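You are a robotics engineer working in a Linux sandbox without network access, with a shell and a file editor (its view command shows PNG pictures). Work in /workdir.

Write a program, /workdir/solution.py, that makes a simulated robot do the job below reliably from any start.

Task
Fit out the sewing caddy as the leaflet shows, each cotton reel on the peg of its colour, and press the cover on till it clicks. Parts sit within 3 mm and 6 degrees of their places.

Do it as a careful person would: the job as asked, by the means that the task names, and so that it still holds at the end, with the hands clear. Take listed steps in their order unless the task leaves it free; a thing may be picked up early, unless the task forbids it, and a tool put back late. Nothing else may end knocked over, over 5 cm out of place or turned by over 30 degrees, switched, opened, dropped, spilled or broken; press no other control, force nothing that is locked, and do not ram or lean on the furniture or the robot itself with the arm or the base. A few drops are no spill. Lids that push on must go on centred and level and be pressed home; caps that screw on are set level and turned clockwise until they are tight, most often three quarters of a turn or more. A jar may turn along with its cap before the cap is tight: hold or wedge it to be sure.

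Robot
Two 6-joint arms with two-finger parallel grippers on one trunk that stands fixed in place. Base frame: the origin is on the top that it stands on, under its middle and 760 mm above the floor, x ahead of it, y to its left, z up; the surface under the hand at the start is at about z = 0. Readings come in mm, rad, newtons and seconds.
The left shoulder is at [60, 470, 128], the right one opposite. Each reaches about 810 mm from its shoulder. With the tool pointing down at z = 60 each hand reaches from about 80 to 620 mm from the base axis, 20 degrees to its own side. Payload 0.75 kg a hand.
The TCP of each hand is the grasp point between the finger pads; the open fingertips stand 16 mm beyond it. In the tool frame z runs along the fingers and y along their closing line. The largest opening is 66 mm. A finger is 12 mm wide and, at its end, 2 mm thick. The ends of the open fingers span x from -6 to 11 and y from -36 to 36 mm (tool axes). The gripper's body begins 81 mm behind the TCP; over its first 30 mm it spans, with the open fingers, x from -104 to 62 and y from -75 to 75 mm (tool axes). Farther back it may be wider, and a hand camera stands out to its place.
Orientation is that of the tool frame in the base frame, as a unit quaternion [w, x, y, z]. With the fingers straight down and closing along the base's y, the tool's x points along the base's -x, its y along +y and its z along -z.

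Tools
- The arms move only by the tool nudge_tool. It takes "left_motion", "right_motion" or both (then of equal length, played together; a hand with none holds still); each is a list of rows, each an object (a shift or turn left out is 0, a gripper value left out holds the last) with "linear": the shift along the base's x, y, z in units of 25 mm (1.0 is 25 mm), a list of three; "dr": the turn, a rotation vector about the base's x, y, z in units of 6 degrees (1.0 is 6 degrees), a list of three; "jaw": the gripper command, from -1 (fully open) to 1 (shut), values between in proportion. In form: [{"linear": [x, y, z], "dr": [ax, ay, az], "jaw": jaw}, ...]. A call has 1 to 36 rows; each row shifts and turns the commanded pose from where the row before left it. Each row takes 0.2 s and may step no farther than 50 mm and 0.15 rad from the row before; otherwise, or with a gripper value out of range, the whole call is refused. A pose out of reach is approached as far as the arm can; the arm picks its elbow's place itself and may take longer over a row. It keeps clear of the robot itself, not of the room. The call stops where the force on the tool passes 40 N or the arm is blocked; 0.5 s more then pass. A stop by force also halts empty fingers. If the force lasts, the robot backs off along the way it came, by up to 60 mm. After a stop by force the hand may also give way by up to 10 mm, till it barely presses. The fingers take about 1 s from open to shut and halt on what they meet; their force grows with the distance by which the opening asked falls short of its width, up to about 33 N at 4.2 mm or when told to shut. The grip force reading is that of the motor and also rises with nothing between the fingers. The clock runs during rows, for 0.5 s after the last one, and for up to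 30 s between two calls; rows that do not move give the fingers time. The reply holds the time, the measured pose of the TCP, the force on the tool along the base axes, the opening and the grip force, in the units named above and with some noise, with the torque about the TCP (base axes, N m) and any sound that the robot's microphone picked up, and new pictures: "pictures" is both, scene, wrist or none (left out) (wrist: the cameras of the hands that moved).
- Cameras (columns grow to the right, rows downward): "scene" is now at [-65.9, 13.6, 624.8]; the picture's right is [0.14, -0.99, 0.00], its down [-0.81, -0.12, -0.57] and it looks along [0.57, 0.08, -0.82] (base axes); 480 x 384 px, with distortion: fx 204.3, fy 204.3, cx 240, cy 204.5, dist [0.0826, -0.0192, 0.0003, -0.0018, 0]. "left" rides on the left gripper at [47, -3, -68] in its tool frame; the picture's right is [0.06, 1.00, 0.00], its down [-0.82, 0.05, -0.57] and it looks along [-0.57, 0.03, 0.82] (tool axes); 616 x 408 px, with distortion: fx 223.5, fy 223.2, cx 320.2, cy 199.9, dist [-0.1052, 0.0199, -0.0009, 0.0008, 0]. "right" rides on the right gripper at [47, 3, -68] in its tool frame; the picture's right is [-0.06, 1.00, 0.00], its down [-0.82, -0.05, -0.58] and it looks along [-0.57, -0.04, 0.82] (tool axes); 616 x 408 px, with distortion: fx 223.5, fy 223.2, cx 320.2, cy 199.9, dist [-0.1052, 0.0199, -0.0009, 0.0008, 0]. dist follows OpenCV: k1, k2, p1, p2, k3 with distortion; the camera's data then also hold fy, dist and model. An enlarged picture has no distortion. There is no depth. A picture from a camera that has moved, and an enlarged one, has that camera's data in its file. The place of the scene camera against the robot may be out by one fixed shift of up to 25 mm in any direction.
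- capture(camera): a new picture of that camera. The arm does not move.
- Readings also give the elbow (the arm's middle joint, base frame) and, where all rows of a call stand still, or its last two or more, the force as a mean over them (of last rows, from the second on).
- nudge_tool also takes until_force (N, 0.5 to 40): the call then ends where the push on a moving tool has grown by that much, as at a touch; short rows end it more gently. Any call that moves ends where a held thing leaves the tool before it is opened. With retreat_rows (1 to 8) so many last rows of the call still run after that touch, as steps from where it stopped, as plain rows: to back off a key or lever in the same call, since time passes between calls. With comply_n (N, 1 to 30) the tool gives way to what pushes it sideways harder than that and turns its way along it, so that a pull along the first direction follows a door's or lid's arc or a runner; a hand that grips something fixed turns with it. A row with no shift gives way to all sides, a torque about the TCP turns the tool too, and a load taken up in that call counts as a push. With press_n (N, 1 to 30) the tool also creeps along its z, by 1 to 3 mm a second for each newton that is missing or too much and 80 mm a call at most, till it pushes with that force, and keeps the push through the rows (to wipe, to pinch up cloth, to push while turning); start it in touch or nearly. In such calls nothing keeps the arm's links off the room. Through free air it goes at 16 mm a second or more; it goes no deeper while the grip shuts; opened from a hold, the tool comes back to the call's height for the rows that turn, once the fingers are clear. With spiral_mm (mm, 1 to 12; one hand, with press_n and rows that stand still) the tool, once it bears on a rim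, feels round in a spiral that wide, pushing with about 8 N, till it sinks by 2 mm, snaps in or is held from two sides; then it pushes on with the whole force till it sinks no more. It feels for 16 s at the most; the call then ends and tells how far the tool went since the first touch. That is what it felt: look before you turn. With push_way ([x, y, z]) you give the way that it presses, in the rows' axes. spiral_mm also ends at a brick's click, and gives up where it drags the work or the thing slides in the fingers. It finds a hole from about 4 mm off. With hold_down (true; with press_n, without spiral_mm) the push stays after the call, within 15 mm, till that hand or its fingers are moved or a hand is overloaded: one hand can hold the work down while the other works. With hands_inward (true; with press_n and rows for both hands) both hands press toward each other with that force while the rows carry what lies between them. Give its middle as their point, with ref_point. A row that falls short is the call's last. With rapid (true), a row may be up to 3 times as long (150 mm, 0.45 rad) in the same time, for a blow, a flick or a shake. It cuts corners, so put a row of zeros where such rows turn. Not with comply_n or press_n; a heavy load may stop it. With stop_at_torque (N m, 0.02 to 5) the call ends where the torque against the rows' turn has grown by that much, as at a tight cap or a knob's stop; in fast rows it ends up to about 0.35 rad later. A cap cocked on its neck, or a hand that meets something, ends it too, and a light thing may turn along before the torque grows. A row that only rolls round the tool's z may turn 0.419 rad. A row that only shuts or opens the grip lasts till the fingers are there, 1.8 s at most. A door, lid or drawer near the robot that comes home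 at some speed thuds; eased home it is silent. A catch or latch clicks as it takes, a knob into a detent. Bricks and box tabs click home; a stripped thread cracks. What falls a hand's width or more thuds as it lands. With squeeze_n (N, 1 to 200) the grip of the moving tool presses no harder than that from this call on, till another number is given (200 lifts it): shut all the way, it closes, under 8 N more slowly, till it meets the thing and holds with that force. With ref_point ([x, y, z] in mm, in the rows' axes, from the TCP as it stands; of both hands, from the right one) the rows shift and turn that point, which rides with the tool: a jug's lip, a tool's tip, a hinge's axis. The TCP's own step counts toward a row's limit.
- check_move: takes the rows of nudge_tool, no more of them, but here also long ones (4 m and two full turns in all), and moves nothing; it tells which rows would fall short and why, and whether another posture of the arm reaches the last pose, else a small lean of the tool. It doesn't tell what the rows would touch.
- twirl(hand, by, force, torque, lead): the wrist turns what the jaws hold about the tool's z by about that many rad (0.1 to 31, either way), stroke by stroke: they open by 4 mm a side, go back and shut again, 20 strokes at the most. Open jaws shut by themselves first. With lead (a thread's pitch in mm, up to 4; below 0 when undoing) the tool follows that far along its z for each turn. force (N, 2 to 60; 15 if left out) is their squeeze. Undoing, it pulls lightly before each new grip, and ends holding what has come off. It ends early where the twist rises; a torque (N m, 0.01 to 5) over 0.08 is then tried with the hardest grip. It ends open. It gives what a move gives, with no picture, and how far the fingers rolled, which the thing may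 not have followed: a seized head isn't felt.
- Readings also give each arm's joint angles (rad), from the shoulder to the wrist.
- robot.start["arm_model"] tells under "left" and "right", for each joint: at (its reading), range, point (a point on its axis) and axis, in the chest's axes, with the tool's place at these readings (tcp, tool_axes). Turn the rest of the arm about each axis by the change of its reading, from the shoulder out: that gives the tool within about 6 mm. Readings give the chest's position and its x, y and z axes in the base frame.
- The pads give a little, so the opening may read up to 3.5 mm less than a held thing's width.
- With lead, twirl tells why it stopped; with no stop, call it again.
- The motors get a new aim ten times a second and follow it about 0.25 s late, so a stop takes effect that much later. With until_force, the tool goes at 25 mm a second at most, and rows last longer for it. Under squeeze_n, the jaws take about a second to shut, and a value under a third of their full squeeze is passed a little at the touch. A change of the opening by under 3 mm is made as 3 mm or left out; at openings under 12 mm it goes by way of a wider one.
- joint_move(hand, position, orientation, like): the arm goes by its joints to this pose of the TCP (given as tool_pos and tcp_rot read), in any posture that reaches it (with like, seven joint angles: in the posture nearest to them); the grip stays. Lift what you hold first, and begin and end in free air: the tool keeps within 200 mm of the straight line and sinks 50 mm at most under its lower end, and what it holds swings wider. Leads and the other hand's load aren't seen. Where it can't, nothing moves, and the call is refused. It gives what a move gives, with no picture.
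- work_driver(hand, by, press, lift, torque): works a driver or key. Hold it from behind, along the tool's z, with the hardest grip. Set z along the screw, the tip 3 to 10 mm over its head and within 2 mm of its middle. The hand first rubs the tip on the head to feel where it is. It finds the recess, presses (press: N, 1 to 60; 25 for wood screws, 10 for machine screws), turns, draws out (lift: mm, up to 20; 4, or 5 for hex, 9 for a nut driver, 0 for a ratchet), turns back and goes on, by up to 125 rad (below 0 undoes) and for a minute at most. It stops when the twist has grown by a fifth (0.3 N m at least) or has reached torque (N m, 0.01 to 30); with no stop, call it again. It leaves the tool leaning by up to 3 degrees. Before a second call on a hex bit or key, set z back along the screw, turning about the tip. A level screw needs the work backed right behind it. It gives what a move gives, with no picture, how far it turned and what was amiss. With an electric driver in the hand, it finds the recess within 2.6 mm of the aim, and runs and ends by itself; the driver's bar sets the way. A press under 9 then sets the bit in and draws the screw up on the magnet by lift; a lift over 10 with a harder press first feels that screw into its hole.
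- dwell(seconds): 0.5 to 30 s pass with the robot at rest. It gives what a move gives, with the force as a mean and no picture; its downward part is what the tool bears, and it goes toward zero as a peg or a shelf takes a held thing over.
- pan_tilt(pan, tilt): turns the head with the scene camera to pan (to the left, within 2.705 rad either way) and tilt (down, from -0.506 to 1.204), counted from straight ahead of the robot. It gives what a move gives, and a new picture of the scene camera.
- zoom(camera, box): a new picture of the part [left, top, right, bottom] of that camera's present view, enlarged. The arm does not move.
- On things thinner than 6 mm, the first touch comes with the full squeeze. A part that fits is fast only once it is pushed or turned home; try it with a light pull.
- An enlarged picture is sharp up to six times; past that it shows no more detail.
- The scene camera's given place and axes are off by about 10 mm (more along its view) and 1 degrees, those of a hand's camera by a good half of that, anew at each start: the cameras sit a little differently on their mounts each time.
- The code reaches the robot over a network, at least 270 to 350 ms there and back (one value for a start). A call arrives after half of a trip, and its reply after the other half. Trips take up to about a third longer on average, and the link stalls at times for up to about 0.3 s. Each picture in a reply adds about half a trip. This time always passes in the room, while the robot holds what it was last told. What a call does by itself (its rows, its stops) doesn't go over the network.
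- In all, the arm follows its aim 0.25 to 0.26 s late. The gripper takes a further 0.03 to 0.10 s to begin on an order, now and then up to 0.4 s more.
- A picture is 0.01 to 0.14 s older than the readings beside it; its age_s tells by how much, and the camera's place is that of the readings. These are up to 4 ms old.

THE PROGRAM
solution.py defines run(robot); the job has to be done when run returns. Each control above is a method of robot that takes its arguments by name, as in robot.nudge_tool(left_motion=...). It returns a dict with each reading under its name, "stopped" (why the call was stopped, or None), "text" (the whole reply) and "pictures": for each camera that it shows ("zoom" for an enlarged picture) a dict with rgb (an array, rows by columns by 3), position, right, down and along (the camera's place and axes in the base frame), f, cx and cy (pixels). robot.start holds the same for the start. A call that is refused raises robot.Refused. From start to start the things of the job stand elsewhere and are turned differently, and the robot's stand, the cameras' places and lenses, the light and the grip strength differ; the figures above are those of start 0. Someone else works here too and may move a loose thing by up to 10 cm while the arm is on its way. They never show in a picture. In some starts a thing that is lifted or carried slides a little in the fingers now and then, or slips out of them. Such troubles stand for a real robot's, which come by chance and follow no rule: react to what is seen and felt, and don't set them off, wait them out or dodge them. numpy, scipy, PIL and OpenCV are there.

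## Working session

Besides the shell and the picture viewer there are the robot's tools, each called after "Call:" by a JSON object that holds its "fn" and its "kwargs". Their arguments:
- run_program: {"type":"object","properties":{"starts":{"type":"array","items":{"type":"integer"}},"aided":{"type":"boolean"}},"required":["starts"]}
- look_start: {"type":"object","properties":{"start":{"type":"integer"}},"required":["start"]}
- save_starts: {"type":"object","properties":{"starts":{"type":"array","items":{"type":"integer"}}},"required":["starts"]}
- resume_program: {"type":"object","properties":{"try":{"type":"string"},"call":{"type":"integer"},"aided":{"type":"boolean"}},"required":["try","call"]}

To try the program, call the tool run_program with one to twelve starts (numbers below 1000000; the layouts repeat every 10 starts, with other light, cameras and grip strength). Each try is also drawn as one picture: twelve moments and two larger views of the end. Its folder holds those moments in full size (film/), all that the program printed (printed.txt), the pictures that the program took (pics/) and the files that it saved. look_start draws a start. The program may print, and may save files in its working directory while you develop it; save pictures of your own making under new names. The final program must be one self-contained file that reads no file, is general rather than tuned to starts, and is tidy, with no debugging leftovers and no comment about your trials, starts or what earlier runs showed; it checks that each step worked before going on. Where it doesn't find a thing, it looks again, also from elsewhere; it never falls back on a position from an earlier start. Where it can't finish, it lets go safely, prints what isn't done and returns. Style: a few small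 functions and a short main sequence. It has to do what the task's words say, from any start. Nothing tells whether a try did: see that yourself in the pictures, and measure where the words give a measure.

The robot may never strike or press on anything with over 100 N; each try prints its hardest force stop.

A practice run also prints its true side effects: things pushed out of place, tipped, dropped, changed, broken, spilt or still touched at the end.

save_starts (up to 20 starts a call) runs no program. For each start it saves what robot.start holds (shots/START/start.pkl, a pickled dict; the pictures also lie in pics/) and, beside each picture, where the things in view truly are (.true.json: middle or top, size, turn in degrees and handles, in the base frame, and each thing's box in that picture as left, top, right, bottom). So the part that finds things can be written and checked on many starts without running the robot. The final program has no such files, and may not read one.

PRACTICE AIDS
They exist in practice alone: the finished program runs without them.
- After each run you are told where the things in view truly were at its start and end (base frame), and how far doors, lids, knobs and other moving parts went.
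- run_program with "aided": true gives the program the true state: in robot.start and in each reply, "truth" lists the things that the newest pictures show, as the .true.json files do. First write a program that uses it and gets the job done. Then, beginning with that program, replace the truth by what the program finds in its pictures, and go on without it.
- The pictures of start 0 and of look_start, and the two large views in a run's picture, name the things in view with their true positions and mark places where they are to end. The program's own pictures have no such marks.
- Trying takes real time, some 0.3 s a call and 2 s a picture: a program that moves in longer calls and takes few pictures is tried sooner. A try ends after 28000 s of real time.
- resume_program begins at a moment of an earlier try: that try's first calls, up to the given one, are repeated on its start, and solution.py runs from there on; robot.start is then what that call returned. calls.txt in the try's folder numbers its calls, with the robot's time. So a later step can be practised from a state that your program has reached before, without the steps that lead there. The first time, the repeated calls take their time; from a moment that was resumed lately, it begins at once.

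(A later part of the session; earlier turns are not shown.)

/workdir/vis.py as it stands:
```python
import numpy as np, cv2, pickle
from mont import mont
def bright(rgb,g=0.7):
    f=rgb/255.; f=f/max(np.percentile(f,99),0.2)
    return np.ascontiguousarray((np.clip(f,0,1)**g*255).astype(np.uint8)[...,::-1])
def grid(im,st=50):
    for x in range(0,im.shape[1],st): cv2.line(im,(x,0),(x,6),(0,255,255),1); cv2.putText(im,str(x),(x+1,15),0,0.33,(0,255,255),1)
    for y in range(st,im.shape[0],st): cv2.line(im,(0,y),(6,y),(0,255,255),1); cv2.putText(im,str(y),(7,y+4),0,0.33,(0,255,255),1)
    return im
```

Call:
{"fn": "run_program", "kwargs": {"starts": [124,125,126,127,128,129,130,131,132,133,134,135]}}

```text
start 124: the program ran to its end; ended at 1229 s after 740 calls; force stops 0; side effects: none; picture: runs/049_start124/film.png
truly, at the start (base frame, mm): reel rack middle [458.0, 15.0, 35.0], turned -90.0 degrees; red cotton reel middle [442.0, 192.0, 29.0], turned -90.0 degrees; orange cotton reel middle [540.0, 187.0, 29.0], turned 139.0 degrees; yellow cotton reel middle [375.0, 192.0, 29.0], turned -90.0 degrees; green cotton reel middle [482.0, 369.0, 12.0], turned 4.0 degrees; blue cotton reel middle [119.0, 167.0, 20.0], turned -22.0 degrees; purple cotton reel middle [442.0, 252.0, 29.0], turned -90.0 degrees; long divider middle [510.0, 15.0, 27.0], turned -90.0 degrees; short divider middle [540.0, 90.0, 27.0], turned -90.0 degrees; short divider middle [540.0, -60.0, 27.0], turned -90.0 degrees; needle wheel middle [219.0, 442.0, 9.0], turned -12.0 degrees; tape measure middle [217.0, 201.0, 18.0], turned -175.0 degrees; pin cushion middle [375.0, 252.0, 25.0], turned -90.0 degrees; brass thimble middle [310.0, 229.0, 20.0],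 turned 70.0 degrees; white bobbin middle [245.0, 356.0, 6.0], turned 141.0 degrees; white bobbin middle [304.0, 263.0, 15.0], turned 1.0 degrees
truly, at the end (base frame, mm): reel rack middle [372.0, 14.0, 31.0], turned -90.0 degrees; red cotton reel middle [376.0, 113.0, 41.0], turned -135.0 degrees; orange cotton reel middle [376.0, 74.0, 41.0], turned 109.0 degrees; yellow cotton reel middle [375.0, 33.0, 41.0], turned -56.0 degrees; green cotton reel middle [376.0, -6.0, 41.0], turned -113.0 degrees; blue cotton reel middle [375.0, -47.0, 41.0], turned -22.0 degrees; purple cotton reel middle [375.0, -87.0, 41.0], turned -104.0 degrees; long divider middle [342.0, 14.0, 31.0], turned -90.0 degrees; short divider middle [282.0, -28.0, 31.0], turned 0.0 degrees; short divider middle [282.0, 57.0, 31.0], turned -180.0 degrees; needle wheel middle [262.0, 99.0, 28.0], turned -26.0 degrees; tape measure middle [262.0, -71.0, 28.0], turned -175.0 degrees; pin cushion middle [262.0, 14.0, 35.0], turned -76.0 degrees; brass thimble middle [315.0, 99.0, 30.0], turned 54.0 degrees; white bobbin middle [314.0, -71.0, 25.0], turned -159.0 degrees; white bobbin middle [314.0, -71.0, 48.0], turned 3.0 degrees

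start 125: the program ran to its end; ended at 1147 s after 676 calls; force stops 0; side effects: none; picture: runs/049_start125/film.png
truly, at the start (base frame, mm): reel rack middle [458.0, 15.0, 35.0], turned -90.0 degrees; red cotton reel middle [442.0, 192.0, 29.0], turned -90.0 degrees; orange cotton reel middle [529.0, 211.0, 29.0], turned 4.0 degrees; yellow cotton reel middle [576.0, 211.0, 20.0], turned 91.0 degrees; green cotton reel middle [415.0, 295.0, 29.0], turned -76.0 degrees; blue cotton reel middle [286.0, 390.0, 20.0], turned -55.0 degrees; purple cotton reel middle [442.0, 252.0, 29.0], turned -90.0 degrees; long divider middle [510.0, 15.0, 27.0], turned -90.0 degrees; short divider middle [540.0, 90.0, 27.0], turned -90.0 degrees; short divider middle [540.0, -60.0, 27.0], turned -90.0 degrees; needle wheel middle [386.0, 396.0, 9.0], turned -160.0 degrees; tape measure middle [245.0, 192.0, 18.0], turned -90.0 degrees; pin cushion middle [332.0, 250.0, 25.0], turned -126.0 degrees; brass thimble middle [226.0, 268.0, 20.0], turned -90.0 degrees; white bobbin middle [211.0, 423.0, 6.0], turned -105.0 degrees; white bobbin middle [196.0, 199.0, 6.0], turned 124.0 degrees
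truly, at the end (base frame, mm): reel rack middle [372.0, 14.0, 31.0], turned -90.0 degrees; red cotton reel middle [375.0, 113.0, 41.0], turned -134.0 degrees; orange cotton reel middle [376.0, 73.0, 41.0], turned -26.0 degrees; yellow cotton reel middle [376.0, 34.0, 41.0], turned 37.0 degrees; green cotton reel middle [376.0, -6.0, 41.0], turned -75.0 degrees; blue cotton reel middle [376.0, -46.0, 41.0], turned -55.0 degrees; purple cotton reel middle [376.0, -87.0, 41.0], turned -90.0 degrees; long divider middle [342.0, 15.0, 31.0], turned -90.0 degrees; short divider middle [281.0, 57.0, 31.0], turned 0.0 degrees; short divider middle [281.0, -29.0, 31.0], turned 180.0 degrees; needle wheel middle [262.0, 99.0, 28.0], turned 146.0 degrees; tape measure middle [262.0, -72.0, 28.0], turned -21.0 degrees; pin cushion middle [262.0, 14.0, 35.0], turned 144.0 degrees; brass thimble middle [315.0, 99.0, 30.0], turned -104.0 degrees; white bobbin middle [314.0, -71.0, 37.0], turned 60.0 degrees; white bobbin middle [314.0, -71.0, 25.0], turned 30.0 degrees

start 126: the program ran to its end; ended at 1085 s after 639 calls; force stops 0; side effects: none; picture: runs/049_start126/film.png
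truly, at the start (base frame, mm): reel rack middle [458.0, 15.0, 35.0], turned -90.0 degrees; red cotton reel middle [442.0, 192.0, 29.0], turned -90.0 degrees; orange cotton reel middle [510.0, 192.0, 29.0], turned -90.0 degrees; yellow cotton reel middle [375.0, 192.0, 29.0], turned -90.0 degrees; green cotton reel middle [473.0, 361.0, 12.0], turned 0.0 degrees; blue cotton reel middle [237.0, 426.0, 20.0], turned 80.0 degrees; purple cotton reel middle [476.0, 263.0, 29.0], turned 82.0 degrees; long divider middle [510.0, 15.0, 27.0], turned -90.0 degrees; short divider middle [540.0, 90.0, 27.0], turned -90.0 degrees; short divider middle [540.0, -60.0, 27.0], turned -90.0 degrees; needle wheel middle [400.0, 420.0, 9.0], turned -55.0 degrees; tape measure middle [245.0, 192.0, 18.0], turned -90.0 degrees; pin cushion middle [375.0, 252.0, 25.0], turned -90.0 degrees; brass thimble middle [245.0, 252.0, 20.0], turned -90.0 degrees; white bobbin middle [81.0, 207.0, 6.0], turned 64.0 degrees; white bobbin middle [304.0, 239.0, 15.0], turned 119.0 degrees
truly, at the end (base frame, mm): reel rack middle [372.0, 15.0, 31.0], turned -90.0 degrees; red cotton reel middle [376.0, 115.0, 41.0], turned -148.0 degrees; orange cotton reel middle [376.0, 74.0, 41.0], turned -106.0 degrees; yellow cotton reel middle [376.0, 35.0, 41.0], turned -91.0 degrees; green cotton reel middle [376.0, -5.0, 41.0], turned -146.0 degrees; blue cotton reel middle [376.0, -45.0, 41.0], turned 111.0 degrees; purple cotton reel middle [377.0, -85.0, 41.0], turned 98.0 degrees; long divider middle [342.0, 15.0, 31.0], turned -90.0 degrees; short divider middle [282.0, 57.0, 31.0], turned 0.0 degrees; short divider middle [282.0, -28.0, 31.0], turned 180.0 degrees; needle wheel middle [262.0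, 99.0, 28.0], turned -117.0 degrees; tape measure middle [262.0, -71.0, 28.0], turned -16.0 degrees; pin cushion middle [262.0, 14.0, 35.0], turned 180.0 degrees; brass thimble middle [314.0, 99.0, 30.0], turned -103.0 degrees; white bobbin middle [314.0, -71.0, 25.0], turned 124.0 degrees; white bobbin middle [314.0, -71.0, 48.0], turned 104.0 degrees

start 127: the program ran to its end; ended at 1169 s after 673 calls; force stops 0; side effects: none; picture: runs/049_start127/film.png
truly, at the start (base frame, mm): reel rack middle [458.0, 15.0, 35.0], turned -90.0 degrees; red cotton reel middle [442.0, 192.0, 29.0], turned -90.0 degrees; orange cotton reel middle [508.0, 174.0, 29.0], turned -41.0 degrees; yellow cotton reel middle [375.0, 192.0, 29.0], turned -90.0 degrees; green cotton reel middle [586.0, 302.0, 12.0], turned -90.0 degrees; blue cotton reel middle [406.0, 388.0, 20.0], turned 49.0 degrees; purple cotton reel middle [457.0, 273.0, 29.0], turned 123.0 degrees; long divider middle [510.0, 15.0, 27.0], turned -90.0 degrees; short divider middle [540.0, 90.0, 27.0], turned -90.0 degrees; short divider middle [540.0, -60.0, 27.0], turned -90.0 degrees; needle wheel middle [157.0, 183.0, 9.0], turned 3.0 degrees; tape measure middle [245.0, 192.0, 18.0], turned -90.0 degrees; pin cushion middle [375.0, 252.0, 25.0], turned -90.0 degrees; brass thimble middle [245.0, 252.0, 20.0], turned -90.0 degrees; white bobbin middle [231.0, 347.0, 11.0], turned 52.0 degrees; white bobbin middle [310.0, 252.0, 15.0], turned -90.0 degrees
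truly, at the end (base frame, mm): reel rack middle [371.0, 16.0, 31.0], turned -91.0 degrees; red cotton reel middle [377.0, 116.0, 41.0], turned -136.0 degrees; orange cotton reel middle [376.0, 76.0, 41.0], turned -73.0 degrees; yellow cotton reel middle [376.0, 36.0, 41.0], turned -74.0 degrees; green cotton reel middle [375.0, -4.0, 41.0], turned 50.0 degrees; blue cotton reel middle [375.0, -44.0, 41.0], turned -2.0 degrees; purple cotton reel middle [374.0, -83.0, 41.0], turned 123.0 degrees; long divider middle [342.0, 16.0, 31.0], turned -90.0 degrees; short divider middle [282.0, -27.0, 31.0], turned 0.0 degrees; short divider middle [281.0, 58.0, 31.0], turned 180.0 degrees; needle wheel middle [262.0, 100.0, 28.0], turned -58.0 degrees; tape measure middle [262.0, -70.0, 28.0], turned -16.0 degrees; pin cushion middle [262.0, 15.0, 35.0], turned -180.0 degrees; brass thimble middle [314.0, 100.0, 30.0], turned -102.0 degrees; white bobbin middle [313.0, -69.0, 48.0], turned -122.0 degrees; white bobbin middle [313.0, -69.0, 37.0], turned -75.0 degrees

start 128: the program ran to its end; ended at 1074 s after 664 calls; force stops 0; side effects: none; picture: runs/049_start128/film.png
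truly, at the start (base frame, mm): reel rack middle [458.0, 15.0, 35.0], turned -90.0 degrees; red cotton reel middle [442.0, 192.0, 29.0], turned -90.0 degrees; orange cotton reel middle [574.0, 199.0, 20.0], turned 134.0 degrees; yellow cotton reel middle [375.0, 192.0, 29.0], turned -90.0 degrees; green cotton reel middle [460.0, 300.0, 29.0], turned -17.0 degrees; blue cotton reel middle [69.0, 219.0, 20.0], turned 10.0 degrees; purple cotton reel middle [458.0, 241.0, 29.0], turned -38.0 degrees; long divider middle [510.0, 15.0, 27.0], turned -90.0 degrees; short divider middle [540.0, 90.0, 27.0], turned -90.0 degrees; short divider middle [540.0, -60.0, 27.0], turned -90.0 degrees; needle wheel middle [265.0, 328.0, 18.0], turned 3.0 degrees; tape measure middle [245.0, 192.0, 18.0], turned -90.0 degrees; pin cushion middle [380.0, 268.0, 25.0], turned -58.0 degrees; brass thimble middle [195.0, 186.0, 11.0], turned 154.0 degrees; white bobbin middle [408.0, 386.0, 6.0], turned -168.0 degrees; white bobbin middle [260.0, 240.0, 15.0], turned -79.0 degrees
truly, at the end (base frame, mm): reel rack middle [372.0, 15.0, 31.0], turned -90.0 degrees; red cotton reel middle [376.0, 115.0, 41.0], turned -116.0 degrees; orange cotton reel middle [376.0, 75.0, 41.0], turned 104.0 degrees; yellow cotton reel middle [376.0, 35.0, 41.0], turned -74.0 degrees; green cotton reel middle [376.0, -5.0, 41.0], turned -43.0 degrees; blue cotton reel middle [377.0, -45.0, 41.0], turned -15.0 degrees; purple cotton reel middle [377.0, -86.0, 41.0], turned -55.0 degrees; long divider middle [342.0, 16.0, 31.0], turned -90.0 degrees; short divider middle [281.0, -27.0, 31.0], turned 0.0 degrees; short divider middle [281.0, 58.0, 31.0], turned 180.0 degrees; needle wheel middle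 [262.0, 100.0, 28.0], turned -58.0 degrees; tape measure middle [262.0, -70.0, 28.0], turned -22.0 degrees; pin cushion middle [262.0, 15.0, 35.0], turned -147.0 degrees; brass thimble middle [314.0, 100.0, 30.0], turned 91.0 degrees; white bobbin middle [314.0, -69.0, 25.0], turned 133.0 degrees; white bobbin middle [314.0, -70.0, 37.0], turned -102.0 degrees

start 129: the program ran to its end; ended at 1063 s after 658 calls; force stops 0; side effects: none; picture: runs/049_start129/film.png
truly, at the start (base frame, mm): reel rack middle [458.0, 15.0, 35.0], turned -90.0 degrees; red cotton reel middle [442.0, 192.0, 29.0], turned -90.0 degrees; orange cotton reel middle [510.0, 192.0, 29.0], turned -90.0 degrees; yellow cotton reel middle [375.0, 192.0, 29.0], turned -90.0 degrees; green cotton reel middle [487.0, 325.0, 29.0], turned 169.0 degrees; blue cotton reel middle [347.0, 414.0, 20.0], turned -15.0 degrees; purple cotton reel middle [430.0, 239.0, 29.0], turned -174.0 degrees; long divider middle [510.0, 15.0, 27.0], turned -90.0 degrees; short divider middle [540.0, 90.0, 27.0], turned -90.0 degrees; short divider middle [540.0, -60.0, 27.0], turned -90.0 degrees; needle wheel middle [244.0, 345.0, 16.0], turned 32.0 degrees; tape measure middle [194.0, 196.0, 14.0], turned -170.0 degrees; pin cushion middle [375.0, 252.0, 25.0], turned -90.0 degrees; brass thimble middle [245.0, 252.0, 20.0], turned -90.0 degrees; white bobbin middle [311.0, 349.0, 10.0], turned 84.0 degrees; white bobbin middle [296.0, 227.0, 15.0], turned -168.0 degrees
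truly, at the end (base frame, mm): reel rack middle [372.0, 15.0, 31.0], turned -89.0 degrees; red cotton reel middle [374.0, 115.0, 41.0], turned -105.0 degrees; orange cotton reel middle [375.0, 74.0, 41.0], turned -93.0 degrees; yellow cotton reel middle [376.0, 35.0, 41.0], turned -106.0 degrees; green cotton reel middle [376.0, -5.0, 41.0], turned 169.0 degrees; blue cotton reel middle [377.0, -46.0, 41.0], turned -15.0 degrees; purple cotton reel middle [377.0, -86.0, 41.0], turned -175.0 degrees; long divider middle [342.0, 14.0, 31.0], turned -90.0 degrees; short divider middle [281.0, 56.0, 31.0], turned 0.0 degrees; short divider middle [281.0, -28.0, 31.0], turned 180.0 degrees; needle wheel middle [262.0, 99.0, 28.0], turned -101.0 degrees; tape measure middle [262.0, -71.0, 28.0], turned -141.0 degrees; pin cushion middle [262.0, 14.0, 35.0], turned -179.0 degrees; brass thimble middle [313.0, 100.0, 30.0], turned -91.0 degrees; white bobbin middle [314.0, -71.0, 48.0], turned -33.0 degrees; white bobbin middle [314.0, -70.0, 37.0], turned 160.0 degrees

start 130: the program ran to its end; ended at 1166 s after 736 calls; force stops 0; side effects: none; picture: runs/049_start130/film.png
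truly, at the start (base frame, mm): reel rack middle [458.0, 15.0, 35.0], turned -90.0 degrees; red cotton reel middle [442.0, 192.0, 29.0], turned -90.0 degrees; orange cotton reel middle [507.0, 223.0, 29.0], turned 43.0 degrees; yellow cotton reel middle [375.0, 192.0, 29.0], turned -90.0 degrees; green cotton reel middle [481.0, 375.0, 12.0], turned -177.0 degrees; blue cotton reel middle [103.0, 253.0, 20.0], turned 7.0 degrees; purple cotton reel middle [442.0, 252.0, 29.0], turned -90.0 degrees; long divider middle [510.0, 15.0, 27.0], turned -90.0 degrees; short divider middle [540.0, 90.0, 27.0], turned -90.0 degrees; short divider middle [540.0, -60.0, 27.0], turned -90.0 degrees; needle wheel middle [391.0, 382.0, 9.0], turned -170.0 degrees; tape measure middle [245.0, 192.0, 18.0], turned -90.0 degrees; pin cushion middle [366.0, 247.0, 25.0], turned 162.0 degrees; brass thimble middle [245.0, 252.0, 20.0], turned -90.0 degrees; white bobbin middle [235.0, 412.0, 6.0], turned -21.0 degrees; white bobbin middle [306.0, 228.0, 15.0], turned 15.0 degrees
truly, at the end (base frame, mm): reel rack middle [372.0, 15.0, 31.0], turned -90.0 degrees; red cotton reel middle [376.0, 115.0, 41.0], turned -146.0 degrees; orange cotton reel middle [377.0, 75.0, 41.0], turned 27.0 degrees; yellow cotton reel middle [377.0, 36.0, 41.0], turned -108.0 degrees; green cotton reel middle [377.0, -5.0, 41.0], turned -170.0 degrees; blue cotton reel middle [377.0, -45.0, 41.0], turned -4.0 degrees; purple cotton reel middle [377.0, -85.0, 41.0], turned -90.0 degrees; long divider middle [342.0, 14.0, 31.0], turned -90.0 degrees; short divider middle [282.0, 57.0, 31.0], turned 0.0 degrees; short divider middle [282.0, -28.0, 31.0], turned -180.0 degrees; needle wheel middle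 [262.0, 99.0, 28.0], turned 130.0 degrees; tape measure middle [262.0, -71.0, 28.0], turned -15.0 degrees; pin cushion middle [263.0, 14.0, 35.0], turned 71.0 degrees; brass thimble middle [315.0, 99.0, 30.0], turned -103.0 degrees; white bobbin middle [314.0, -71.0, 25.0], turned 89.0 degrees; white bobbin middle [314.0, -70.0, 48.0], turned 12.0 degrees

start 131: the program ran to its end; ended at 1040 s after 649 calls; force stops 0; side effects: none; picture: runs/049_start131/film.png
truly, at the start (base frame, mm): reel rack middle [408.0, 15.0, 35.0], turned -90.0 degrees; red cotton reel middle [392.0, 192.0, 29.0], turned -90.0 degrees; orange cotton reel middle [482.0, 212.0, 29.0], turned 153.0 degrees; yellow cotton reel middle [325.0, 192.0, 29.0], turned -90.0 degrees; green cotton reel middle [401.0, 330.0, 29.0], turned -116.0 degrees; blue cotton reel middle [325.0, 410.0, 20.0], turned 87.0 degrees; purple cotton reel middle [388.0, 267.0, 29.0], turned 32.0 degrees; long divider middle [460.0, 15.0, 27.0], turned -90.0 degrees; short divider middle [490.0, 90.0, 27.0], turned -90.0 degrees; short divider middle [490.0, -60.0, 27.0], turned -90.0 degrees; needle wheel middle [216.0, 337.0, 18.0], turned -78.0 degrees; tape measure middle [195.0, 192.0, 18.0], turned -90.0 degrees; pin cushion middle [325.0, 252.0, 25.0], turned -90.0 degrees; brass thimble middle [197.0, 266.0, 20.0], turned 128.0 degrees; white bobbin middle [110.0, 221.0, 6.0], turned -19.0 degrees; white bobbin middle [238.0, 242.0, 15.0], turned 40.0 degrees
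truly, at the end (base frame, mm): reel rack middle [322.0, 14.0, 31.0], turned -90.0 degrees; red cotton reel middle [326.0, 114.0, 41.0], turned -135.0 degrees; orange cotton reel middle [326.0, 74.0, 41.0], turned 123.0 degrees; yellow cotton reel middle [326.0, 34.0, 41.0], turned -74.0 degrees; green cotton reel middle [326.0, -6.0, 41.0], turned -130.0 degrees; blue cotton reel middle [326.0, -46.0, 41.0], turned 87.0 degrees; purple cotton reel middle [326.0, -86.0, 41.0], turned 31.0 degrees; long divider middle [292.0, 14.0, 31.0], turned -90.0 degrees; short divider middle [232.0, 57.0, 31.0], turned 0.0 degrees; short divider middle [232.0, -28.0, 31.0], turned -180.0 degrees; needle wheel middle [213.0, 99.0, 28.0], turned -139.0 degrees; tape measure middle [212.0, -71.0, 28.0], turned -91.0 degrees; pin cushion middle [212.0, 14.0, 35.0], turned -180.0 degrees; brass thimble middle [264.0, 99.0, 30.0], turned 126.0 degrees; white bobbin middle [264.0, -70.0, 25.0], turned 25.0 degrees; white bobbin middle [264.0, -71.0, 48.0], turned 39.0 degrees

start 132: the program ran to its end; ended at 1064 s after 634 calls; force stops 0; side effects: none; picture: runs/049_start132/film.png
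truly, at the start (base frame, mm): reel rack middle [408.0, 65.0, 35.0], turned -90.0 degrees; red cotton reel middle [392.0, 242.0, 29.0], turned -90.0 degrees; orange cotton reel middle [491.0, 266.0, 29.0], turned 14.0 degrees; yellow cotton reel middle [325.0, 242.0, 29.0], turned -90.0 degrees; green cotton reel middle [416.0, 419.0, 12.0], turned -176.0 degrees; blue cotton reel middle [348.0, 365.0, 29.0], turned 33.0 degrees; purple cotton reel middle [377.0, 319.0, 29.0], turned 66.0 degrees; long divider middle [460.0, 65.0, 27.0], turned -90.0 degrees; short divider middle [490.0, 140.0, 27.0], turned -90.0 degrees; short divider middle [490.0, -10.0, 27.0], turned -90.0 degrees; needle wheel middle [58.0, 222.0, 9.0], turned 55.0 degrees; tape measure middle [195.0, 242.0, 18.0], turned -90.0 degrees; pin cushion middle [325.0, 302.0, 25.0], turned -90.0 degrees; brass thimble middle [195.0, 302.0, 20.0], turned -90.0 degrees; white bobbin middle [206.0, 455.0, 6.0], turned -126.0 degrees; white bobbin middle [256.0, 293.0, 15.0], turned -80.0 degrees
truly, at the end (base frame, mm): reel rack middle [321.0, 64.0, 31.0], turned -90.0 degrees; red cotton reel middle [325.0, 163.0, 41.0], turned -135.0 degrees; orange cotton reel middle [325.0, 123.0, 41.0], turned -16.0 degrees; yellow cotton reel middle [325.0, 84.0, 41.0], turned -74.0 degrees; green cotton reel middle [325.0, 43.0, 41.0], turned 45.0 degrees; blue cotton reel middle [326.0, 3.0, 41.0], turned -12.0 degrees; purple cotton reel middle [326.0, -37.0, 41.0], turned 51.0 degrees; long divider middle [292.0, 63.0, 31.0], turned -90.0 degrees; short divider middle [232.0, 106.0, 31.0], turned 0.0 degrees; short divider middle [231.0, 22.0, 31.0], turned -180.0 degrees; needle wheel middle [212.0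, 148.0, 28.0], turned 85.0 degrees; tape measure middle [212.0, -22.0, 28.0], turned -89.0 degrees; pin cushion middle [212.0, 63.0, 35.0], turned -179.0 degrees; brass thimble middle [264.0, 148.0, 30.0], turned -103.0 degrees; white bobbin middle [264.0, -21.0, 25.0], turned 53.0 degrees; white bobbin middle [264.0, -21.0, 48.0], turned -111.0 degrees

start 133: the program ran to its end; ended at 1125 s after 685 calls; force stops 0; side effects: none; picture: runs/049_start133/film.png
truly, at the start (base frame, mm): reel rack middle [408.0, 15.0, 35.0], turned -90.0 degrees; red cotton reel middle [392.0, 192.0, 29.0], turned -90.0 degrees; orange cotton reel middle [539.0, 234.0, 12.0], turned 97.0 degrees; yellow cotton reel middle [325.0, 192.0, 29.0], turned -90.0 degrees; green cotton reel middle [421.0, 318.0, 29.0], turned 86.0 degrees; blue cotton reel middle [193.0, 421.0, 20.0], turned 156.0 degrees; purple cotton reel middle [392.0, 252.0, 29.0], turned -90.0 degrees; long divider middle [460.0, 15.0, 27.0], turned -90.0 degrees; short divider middle [490.0, 90.0, 27.0], turned -90.0 degrees; short divider middle [490.0, -60.0, 27.0], turned -90.0 degrees; needle wheel middle [77.0, 181.0, 9.0], turned -176.0 degrees; tape measure middle [195.0, 192.0, 18.0], turned -90.0 degrees; pin cushion middle [325.0, 252.0, 25.0], turned -90.0 degrees; brass thimble middle [226.0, 241.0, 20.0], turned 109.0 degrees; white bobbin middle [333.0, 428.0, 6.0], turned 124.0 degrees; white bobbin middle [151.0, 249.0, 10.0], turned 84.0 degrees
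truly, at the end (base frame, mm): reel rack middle [321.0, 15.0, 31.0], turned -90.0 degrees; red cotton reel middle [325.0, 115.0, 41.0], turned -151.0 degrees; orange cotton reel middle [325.0, 75.0, 41.0], turned -10.0 degrees; yellow cotton reel middle [325.0, 35.0, 41.0], turned -105.0 degrees; green cotton reel middle [325.0, -5.0, 41.0], turned 68.0 degrees; blue cotton reel middle [325.0, -45.0, 41.0], turned -160.0 degrees; purple cotton reel middle [325.0, -85.0, 41.0], turned -136.0 degrees; long divider middle [292.0, 15.0, 31.0], turned -90.0 degrees; short divider middle [231.0, 56.0, 31.0], turned 0.0 degrees; short divider middle [231.0, -28.0, 31.0], turned 180.0 degrees; needle wheel middle [212.0, 99.0, 28.0], turned 124.0 degrees; tape measure middle [212.0, -71.0, 28.0], turned -101.0 degrees; pin cushion middle [212.0, 14.0, 35.0], turned 180.0 degrees; brass thimble middle [264.0, 98.0, 30.0], turned 110.0 degrees; white bobbin middle [264.0, -71.0, 48.0], turned 129.0 degrees; white bobbin middle [264.0, -71.0, 37.0], turned 8.0 degrees

start 134: the program ran to its end; ended at 1057 s after 648 calls; force stops 0; side effects: none; picture: runs/049_start134/film.png
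truly, at the start (base frame, mm): reel rack middle [458.0, 15.0, 35.0], turned -90.0 degrees; red cotton reel middle [442.0, 192.0, 29.0], turned -90.0 degrees; orange cotton reel middle [540.0, 187.0, 29.0], turned 139.0 degrees; yellow cotton reel middle [375.0, 192.0, 29.0], turned -90.0 degrees; green cotton reel middle [482.0, 369.0, 12.0], turned 4.0 degrees; blue cotton reel middle [119.0, 167.0, 20.0], turned -22.0 degrees; purple cotton reel middle [442.0, 252.0, 29.0], turned -90.0 degrees; long divider middle [510.0, 15.0, 27.0], turned -90.0 degrees; short divider middle [540.0, 90.0, 27.0], turned -90.0 degrees; short divider middle [540.0, -60.0, 27.0], turned -90.0 degrees; needle wheel middle [219.0, 442.0, 9.0], turned -12.0 degrees; tape measure middle [217.0, 201.0, 18.0], turned -175.0 degrees; pin cushion middle [375.0, 252.0, 25.0], turned -90.0 degrees; brass thimble middle [310.0, 229.0, 20.0], turned 70.0 degrees; white bobbin middle [245.0, 356.0, 6.0], turned 141.0 degrees; white bobbin middle [304.0, 263.0, 15.0], turned 1.0 degrees
truly, at the end (base frame, mm): reel rack middle [371.0, 16.0, 31.0], turned -91.0 degrees; red cotton reel middle [377.0, 116.0, 41.0], turned -137.0 degrees; orange cotton reel middle [376.0, 75.0, 41.0], turned 109.0 degrees; yellow cotton reel middle [376.0, 35.0, 41.0], turned -75.0 degrees; green cotton reel middle [375.0, -5.0, 41.0], turned -113.0 degrees; blue cotton reel middle [375.0, -45.0, 41.0], turned -23.0 degrees; purple cotton reel middle [374.0, -85.0, 41.0], turned -91.0 degrees; long divider middle [342.0, 16.0, 31.0], turned -90.0 degrees; short divider middle [281.0, -27.0, 31.0], turned 0.0 degrees; short divider middle [281.0, 58.0, 31.0], turned 180.0 degrees; needle wheel middle [262.0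, 100.0, 28.0], turned -86.0 degrees; tape measure middle [261.0, -70.0, 28.0], turned -100.0 degrees; pin cushion middle [262.0, 15.0, 35.0], turned -180.0 degrees; brass thimble middle [315.0, 100.0, 30.0], turned 54.0 degrees; white bobbin middle [313.0, -69.0, 25.0], turned -159.0 degrees; white bobbin middle [313.0, -69.0, 48.0], turned 12.0 degrees

start 135: the program ran to its end; ended at 1073 s after 640 calls; force stops 0; side effects: none; picture: runs/049_start135/film.png
truly, at the start (base frame, mm): reel rack middle [458.0, 15.0, 35.0], turned -90.0 degrees; red cotton reel middle [442.0, 192.0, 29.0], turned -90.0 degrees; orange cotton reel middle [529.0, 211.0, 29.0], turned 4.0 degrees; yellow cotton reel middle [576.0, 211.0, 20.0], turned 91.0 degrees; green cotton reel middle [415.0, 295.0, 29.0], turned -76.0 degrees; blue cotton reel middle [286.0, 390.0, 20.0], turned -55.0 degrees; purple cotton reel middle [442.0, 252.0, 29.0], turned -90.0 degrees; long divider middle [510.0, 15.0, 27.0], turned -90.0 degrees; short divider middle [540.0, 90.0, 27.0], turned -90.0 degrees; short divider middle [540.0, -60.0, 27.0], turned -90.0 degrees; needle wheel middle [386.0, 396.0, 9.0], turned -160.0 degrees; tape measure middle [245.0, 192.0, 18.0], turned -90.0 degrees; pin cushion middle [332.0, 250.0, 25.0], turned -126.0 degrees; brass thimble middle [226.0, 268.0, 20.0], turned -90.0 degrees; white bobbin middle [211.0, 423.0, 6.0], turned -105.0 degrees; white bobbin middle [196.0, 199.0, 6.0], turned 124.0 degrees
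truly, at the end (base frame, mm): reel rack middle [371.0, 14.0, 31.0], turned -90.0 degrees; red cotton reel middle [375.0, 114.0, 41.0], turned -135.0 degrees; orange cotton reel middle [375.0, 73.0, 41.0], turned -26.0 degrees; yellow cotton reel middle [375.0, 33.0, 41.0], turned 16.0 degrees; green cotton reel middle [375.0, -6.0, 41.0], turned -76.0 degrees; blue cotton reel middle [376.0, -47.0, 41.0], turned -56.0 degrees; purple cotton reel middle [376.0, -87.0, 41.0], turned -90.0 degrees; long divider middle [341.0, 15.0, 31.0], turned -90.0 degrees; short divider middle [281.0, 57.0, 31.0], turned 0.0 degrees; short divider middle [281.0, -28.0, 31.0], turned -180.0 degrees; needle wheel middle [262.0, 99.0, 28.0], turned 140.0 degrees; tape measure middle [262.0, -71.0, 28.0], turned -15.0 degrees; pin cushion middle [262.0, 14.0, 35.0], turned 145.0 degrees; brass thimble middle [314.0, 99.0, 30.0], turned -98.0 degrees; white bobbin middle [314.0, -71.0, 37.0], turned 55.0 degrees; white bobbin middle [314.0, -70.0, 25.0], turned 94.0 degrees
```

```bash
cd /workdir; ls runs | grep '^049'; for d in runs/049*; do echo "== $d: $(wc -l < $d/calls.txt) calls; printed: [$(cat $d/printed.txt)]"; done; cmp solution.py keep/final_b.py && echo same; ls runs/049_start124 runs/049_start124/film; cat mont.py; cat pv.py
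```

```text
049_start124
049_start125
049_start126
049_start127
049_start128
049_start129
049_start130
049_start131
049_start132
049_start133
049_start134
049_start135
== runs/049_start124: 740 calls; printed: []
== runs/049_start125: 676 calls; printed: []
== runs/049_start126: 639 calls; printed: []
== runs/049_start127: 673 calls; printed: []
== runs/049_start128: 664 calls; printed: []
== runs/049_start129: 658 calls; printed: []
== runs/049_start130: 736 calls; printed: []
== runs/049_start131: 649 calls; printed: []
== runs/049_start132: 634 calls; printed: []
== runs/049_start133: 685 calls; printed: []
== runs/049_start134: 648 calls; printed: []
== runs/049_start135: 640 calls; printed: []
same
runs/049_start124:
calls.txt
film
film.png
pics
printed.txt
solution.py

runs/049_start124/film:
00_0s.png
01_30s.png
02_63s.png
03_145s.png
04_206s.png
05_287s.png
06_397s.png
07_575s.png
08_748s.png
09_923s.png
10_1081s.png
11_1229s.png
import sys,cv2,numpy as np
def mont(files,out,cols=2,s=1.0):
    ims=[cv2.imread(f) if isinstance(f,str) else f for f in files]
    ims=[cv2.resize(i,None,fx=s,fy=s,interpolation=cv2.INTER_CUBIC if s>=1 else cv2.INTER_AREA) for i in ims]
    h=max(i.shape[0] for i in ims); w=max(i.shape[1] for i in ims)
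    rows=(len(ims)+cols-1)//cols
    M=np.zeros((rows*h,cols*w,3),np.uint8)
    for k,i in enumerate(ims):
        M[k//cols*h:k//cols*h+i.shape[0],k%cols*w:k%cols*w+i.shape[1]]=i
    cv2.imwrite(out,M)
if __name__=='__main__':
    mont(sys.argv[4:],sys.argv[1],int(sys.argv[2]),float(sys.argv[3]))
"""pv.py RUN n... : pictures by call number"""
from ov import *
from vis import bright
ims=[]
for n in sys.argv[2:]:
    im=bright(np.float32(Image.open(picfile('runs/'+sys.argv[1],int(n))).convert('RGB'))); cv2.putText(im,n,(5,18),0,.55,(0,255,255),1); ims.append(im)
mont(ims,'v/a.png',2 if len(ims) in (2,4) else 3,1 if len(ims)<=4 else .8)
```

```bash
cd /workdir; export OMP_NUM_THREADS=1 OPENBLAS_NUM_THREADS=1; tail -30 runs/049_start124/calls.txt | cut -c1-220; ls runs/049_start124/pics | tail -12
```

```text
711 1179.8 s nudge_tool
712 1184.4 s nudge_tool
713 1184.9 s capture
714 1185.5 s zoom
715 1186.0 s zoom
716 1188.6 s nudge_tool
717 1189.0 s capture
718 1189.6 s zoom
719 1190.3 s zoom
720 1192.5 s nudge_tool
721 1194.5 s nudge_tool
722 1196.3 s nudge_tool
723 1198.0 s nudge_tool
724 1199.7 s nudge_tool
725 1201.5 s nudge_tool
726 1203.2 s nudge_tool
727 1204.9 s nudge_tool
728 1206.9 s nudge_tool
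729 1208.5 s nudge_tool
730 1208.9 s capture
731 1209.5 s zoom
732 1210.1 s zoom
733 1213.3 s nudge_tool
734 1214.9 s nudge_tool
735 1216.3 s nudge_tool
736 1218.4 s nudge_tool
737 1219.5 s joint_move
738 1221.6 s nudge_tool
739 1222.7 s joint_move
740 1228.8 s nudge_tool
773_right.json
773_right.png
774_zoom.json
774_zoom.png
775_zoom.json
775_zoom.png
787_right.json
787_right.png
788_zoom.json
788_zoom.png
789_zoom.json
789_zoom.png
```

View /workdir/runs/049_start124/film.png

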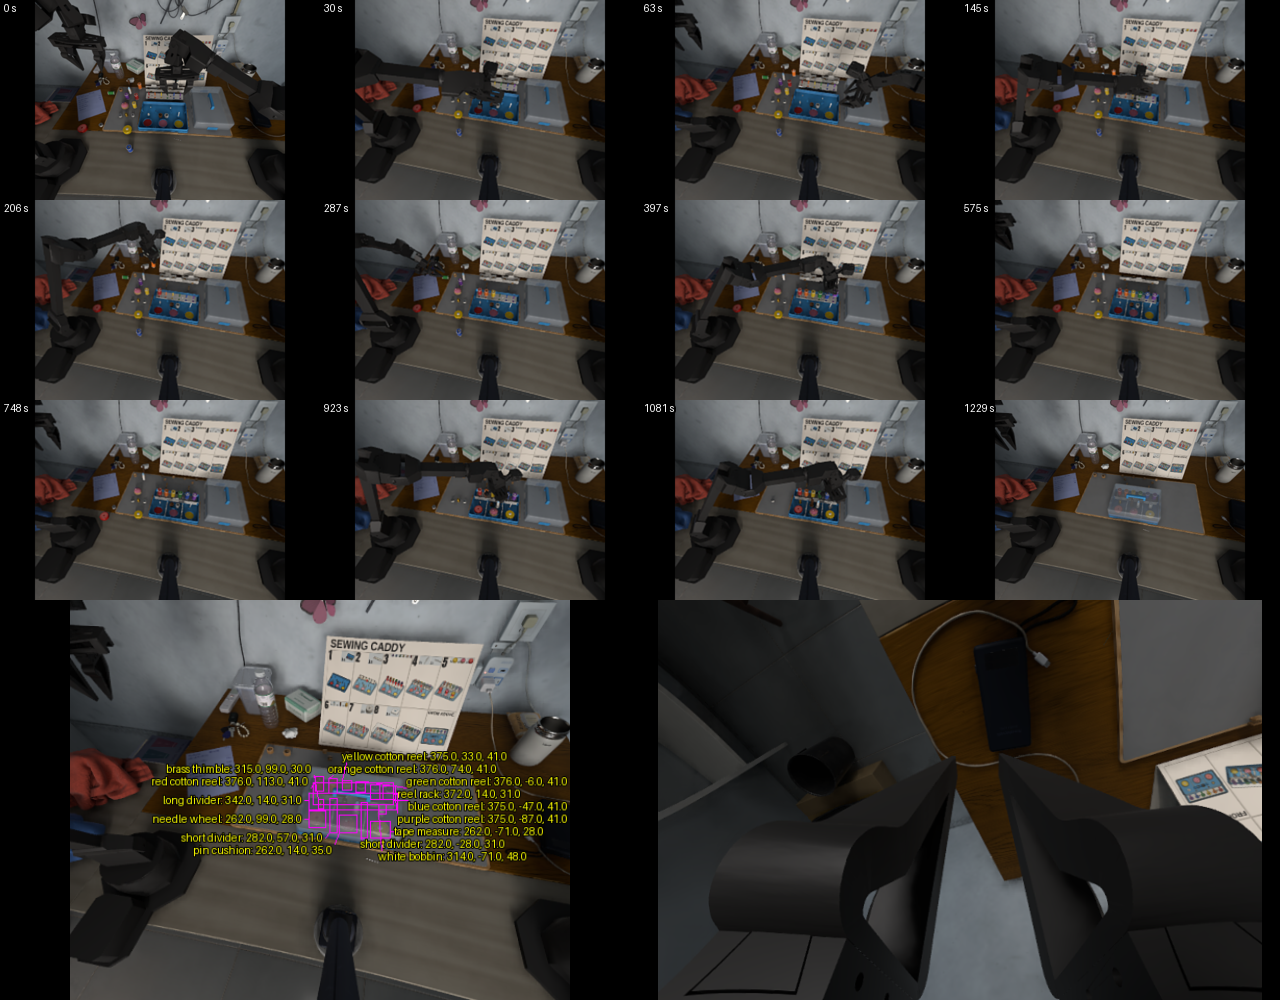

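```bash
cd /workdir; export OMP_NUM_THREADS=1 OPENBLAS_NUM_THREADS=1; grep -n "^def \|^class " solution.py | tail -50; sed -n '/^def run/,$p' solution.py; awk '{print $1,$2,$4}' runs/049_start124/calls.txt | awk '{printf "%s:%s ", $1, substr($3,1,1)}' | fold -w 200; cat ov.py | head -30
```

```text
809:def mosaic(robot, head, points):
832:class Arm:
1072:class Unfinished(Exception):
1076:def around(T, *half):
1081:def park(arm):
1093:def find_tray(robot):
1114:def viewpoint(point, heading, lean, distance):
1119:def calibrate(arm):
1140:def get_ready(robot, arms):
1170:def hand_points(opening):
1185:def ground(arms, shot, explained):
1208:def relief(heights, things):
1220:def room(body, tools, maps):
1228:def headroom(tool):
1233:def backed_off(tool):
1240:def strain(arm, tools, opening, maps, lift):
1257:def level(kind, T):
1262:def plan(arms, kind, start, seat, maps, failed=()):
1286:class Retry(Exception):
1290:class Bench:
1371:def refine(shots, kind, T, cov):
1386:def lengthwise(shot, kind, T):
1396:def match(shot, kind, T, cov, least=.48):
1406:def confirm(bench, arm, kind, T, cov, least=.48):
1410:def sight(bench, arm, kind, T):
1427:def in_hand(arm, kind, held, shots):
1443:def travel(arm, goal, maps, load=np.zeros((0, 3)), **options):
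1459:def lift(arm, kind, held):
1465:def holds(arm, kind):
1469:def check_grip(arm, kind):
1474:def approach(bench, kind, T, seat):
1494:def pick(bench, kind, way):
1518:def look_at_seat(bench, arm, kind, held):
1539:def misfit(kind, T, seat):
1547:def carry(bench, kind, way):
1554:def lower(arm, goal, foot, depth):
1566:def press_home(arm):
1576:def aims(arm, kind):
1585:def insert(bench, step, way):
1609:def rehearse(bench, start, seat):
1619:def let_go(bench, arm, kind):
1625:def sits(kind, T, seat):
1629:def inspect(bench, step, turns):
1648:def set_down(bench, kind, way):
1655:def stopover(bench, kind, T, seat):
1668:def stand_clear(bench):
1689:def fetch(bench, kind, seat):
1706:def fit_part(bench, step):
1721:def complete(bench, step):
1745:def run(robot):
def run(robot):
    bench = Bench(robot)
    try:
        bench.head = get_ready(robot, bench.arms)
        bench.survey()
        for step in LEAFLET:
            neighbours = SHORT_STEPS * (step.kind is LONG)   # may block it, or be shifted by it
            for each in (*neighbours, step, *neighbours):
                bench.done[each] = complete(bench, each)
    except (Unfinished, robot.Refused) as trouble:
        print(f'Stopped: {trouble}. Not fitted:', ', '.join(step.kind.name for step in bench.todo))
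    with contextlib.suppress(Unfinished, robot.Refused):
        stand_clear(bench)
1:j 2:n 3:j 4:n 5:p 6:z 7:n 8:c 9:z 10:n 11:c 12:z 13:n 14:c 15:z 16:n 17:c 18:z 19:n 20:n 21:c 22:z 23:n 24:c 25:z 26:n 27:c 28:z 29:n 30:c 31:z 32:n 33:z 34:z 35:z 36:z 37:z 38:z 39:z 40:z 41:z 42:z
 43:z 44:z 45:z 46:z 47:z 48:z 49:z 50:z 51:z 52:z 53:z 54:z 55:z 56:z 57:z 58:z 59:z 60:z 61:z 62:z 63:z 64:z 65:z 66:z 67:z 68:n 69:z 70:c 71:n 72:z 73:n 74:n 75:n 76:n 77:c 78:z 79:z 80:n 81:c 82:z
 83:z 84:n 85:n 86:n 87:n 88:c 89:z 90:z 91:n 92:n 93:z 94:n 95:z 96:c 97:n 98:z 99:n 100:n 101:n 102:n 103:n 104:c 105:z 106:n 107:c 108:z 109:n 110:n 111:n 112:n 113:n 114:c 115:z 116:n 117:n 118:z 
119:n 120:z 121:c 122:n 123:z 124:n 125:n 126:n 127:n 128:c 129:z 130:n 131:c 132:z 133:n 134:n 135:n 136:n 137:n 138:n 139:c 140:z 141:n 142:n 143:z 144:n 145:z 146:c 147:n 148:z 149:n 150:n 151:n 15
2:n 153:c 154:z 155:n 156:c 157:z 158:n 159:n 160:n 161:n 162:n 163:n 164:n 165:n 166:c 167:z 168:n 169:n 170:z 171:n 172:z 173:c 174:n 175:z 176:n 177:n 178:n 179:n 180:c 181:z 182:n 183:c 184:z 185:
n 186:n 187:n 188:n 189:n 190:n 191:c 192:z 193:n 194:n 195:z 196:n 197:z 198:c 199:n 200:z 201:n 202:n 203:n 204:n 205:n 206:n 207:c 208:z 209:n 210:c 211:z 212:n 213:n 214:n 215:n 216:n 217:n 218:n 
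219:c 220:z 221:n 222:n 223:z 224:n 225:z 226:c 227:n 228:z 229:n 230:n 231:n 232:n 233:c 234:z 235:n 236:c 237:z 238:n 239:n 240:n 241:n 242:n 243:n 244:n 245:n 246:n 247:c 248:z 249:n 250:n 251:z 25
2:n 253:n 254:z 255:c 256:n 257:z 258:n 259:n 260:n 261:n 262:n 263:c 264:z 265:z 266:n 267:c 268:z 269:z 270:n 271:n 272:n 273:n 274:n 275:n 276:c 277:z 278:z 279:n 280:n 281:z 282:n 283:z 284:z 285:
z 286:z 287:z 288:z 289:z 290:z 291:z 292:z 293:z 294:z 295:z 296:z 297:z 298:z 299:z 300:z 301:z 302:z 303:z 304:z 305:z 306:z 307:z 308:z 309:z 310:z 311:z 312:z 313:z 314:z 315:z 316:z 317:z 318:n 
319:z 320:c 321:n 322:z 323:n 324:n 325:n 326:n 327:n 328:c 329:z 330:z 331:n 332:c 333:z 334:z 335:n 336:n 337:n 338:n 339:n 340:n 341:n 342:n 343:n 344:n 345:n 346:c 347:z 348:z 349:n 350:n 351:z 35
2:n 353:j 354:n 355:j 356:n 357:c 358:z 359:n 360:j 361:n 362:j 363:n 364:c 365:z 366:n 367:n 368:z 369:c 370:n 371:z 372:n 373:n 374:n 375:n 376:n 377:n 378:n 379:n 380:n 381:c 382:z 383:z 384:n 385:
c 386:z 387:z 388:n 389:n 390:n 391:n 392:n 393:n 394:c 395:z 396:z 397:n 398:n 399:z 400:n 401:j 402:n 403:j 404:n 405:c 406:z 407:n 408:j 409:n 410:j 411:n 412:c 413:z 414:n 415:n 416:z 417:c 418:n 
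419:z 420:n 421:j 422:n 423:j 424:n 425:c 426:z 427:n 428:c 429:z 430:n 431:c 432:z 433:n 434:z 435:z 436:z 437:z 438:z 439:z 440:z 441:z 442:z 443:z 444:z 445:z 446:z 447:z 448:z 449:z 450:z 451:z 45
2:z 453:z 454:z 455:z 456:z 457:z 458:z 459:z 460:z 461:z 462:z 463:z 464:z 465:z 466:z 467:z 468:z 469:n 470:z 471:c 472:n 473:z 474:n 475:n 476:n 477:n 478:c 479:z 480:n 481:c 482:z 483:n 484:n 485:
n 486:n 487:n 488:c 489:z 490:n 491:n 492:z 493:n 494:z 495:c 496:n 497:z 498:n 499:n 500:n 501:n 502:c 503:z 504:n 505:c 506:z 507:n 508:n 509:n 510:c 511:z 512:n 513:n 514:z 515:n 516:z 517:c 518:n 
519:z 520:n 521:n 522:n 523:n 524:c 525:z 526:n 527:c 528:z 529:n 530:n 531:n 532:n 533:c 534:z 535:n 536:n 537:z 538:n 539:z 540:c 541:n 542:z 543:n 544:n 545:n 546:n 547:n 548:c 549:z 550:n 551:c 55
2:z 553:n 554:n 555:n 556:n 557:n 558:n 559:c 560:z 561:n 562:n 563:z 564:n 565:z 566:c 567:n 568:z 569:n 570:n 571:n 572:n 573:c 574:z 575:n 576:c 577:z 578:n 579:n 580:n 581:n 582:n 583:n 584:c 585:
z 586:n 587:n 588:z 589:n 590:z 591:c 592:n 593:z 594:n 595:n 596:n 597:n 598:n 599:c 600:z 601:n 602:c 603:z 604:n 605:n 606:n 607:n 608:c 609:z 610:n 611:n 612:z 613:n 614:z 615:c 616:n 617:z 618:n 
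619:n 620:n 621:n 622:c 623:z 624:n 625:c 626:z 627:n 628:n 629:n 630:n 631:n 632:n 633:n 634:n 635:c 636:z 637:n 638:n 639:z 640:n 641:z 642:c 643:n 644:z 645:c 646:n 647:z 648:c 649:n 650:z 651:n 65
2:n 653:n 654:n 655:n 656:c 657:z 658:n 659:c 660:z 661:n 662:n 663:n 664:n 665:n 666:n 667:c 668:z 669:n 670:n 671:z 672:n 673:z 674:c 675:n 676:z 677:n 678:n 679:n 680:n 681:n 682:n 683:c 684:z 685:
n 686:c 687:z 688:n 689:n 690:n 691:n 692:n 693:n 694:c 695:z 696:n 697:n 698:z 699:n 700:n 701:c 702:n 703:c 704:n 705:z 706:c 707:n 708:z 709:n 710:n 711:n 712:n 713:c 714:z 715:z 716:n 717:c 718:z 
719:z 720:n 721:n 722:n 723:n 724:n 725:n 726:n 727:n 728:n 729:n 730:c 731:z 732:z 733:n 734:n 735:n 736:n 737:j 738:n 739:j 740:n """ov.py RUN tagprefix... : overlays of logged refine calls"""
from hooks import *
from tools import overlay, mont
import glob, sys
from PIL import Image
def picfile(run,n):
    calls=[l.split() for l in open(run+'/calls.txt')]; ns=[int(c[0]) for c in calls if c and c[0].isdigit() and c[3] in('zoom','capture','pan_tilt')]
    files=sorted((f for f in glob.glob(run+'/pics/*.png') if not os.path.basename(f).startswith('000_')),key=lambda f:int(os.path.basename(f).split('_')[0]))
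    return files[ns.index(n)-len(ns)]
def unpack(run,d):
    sh=Shot({'rgb':np.array(Image.open(picfile(run,d['n'])).convert('RGB')),'f':1,'cx':0,'cy':0},d['camera'],d['gains']); sh.__dict__.update(d)
    sh.blockers=[(fingers(b) if isinstance(b,float) else b,T) for b,T in d['blockers']]; return sh
def case(f):
    run=f.split('/o/')[0]; shots,*rest=load(f); return [unpack(run,d) for d in shots],*rest
def cases(run,pat): return sorted(glob.glob(f'runs/{run}/o/*{pat}*.pkl'))
if __name__=='__main__':
    ims=[]
    for t in sys.argv[2:]:
        for f in cases(sys.argv[1],t):
            shots,kind,T,cov,R0=case(f); r=RAW['refine'](shots,kind,T,cov); R=r.pose; print(os.path.basename(f),gap(R0,R)/U,'%.2f'%r.share,r.count); im=overlay(shots[-1],[(kind.shape,R)]); cv2.putText(im,os.path.basename(f)[:-4],(5,18),0,.55,(0,255,255),1); ims.append(im)
    mont(ims,'v/a.png',2 if len(ims)<=4 else 3,1 if len(ims)<=6 else .8)
```

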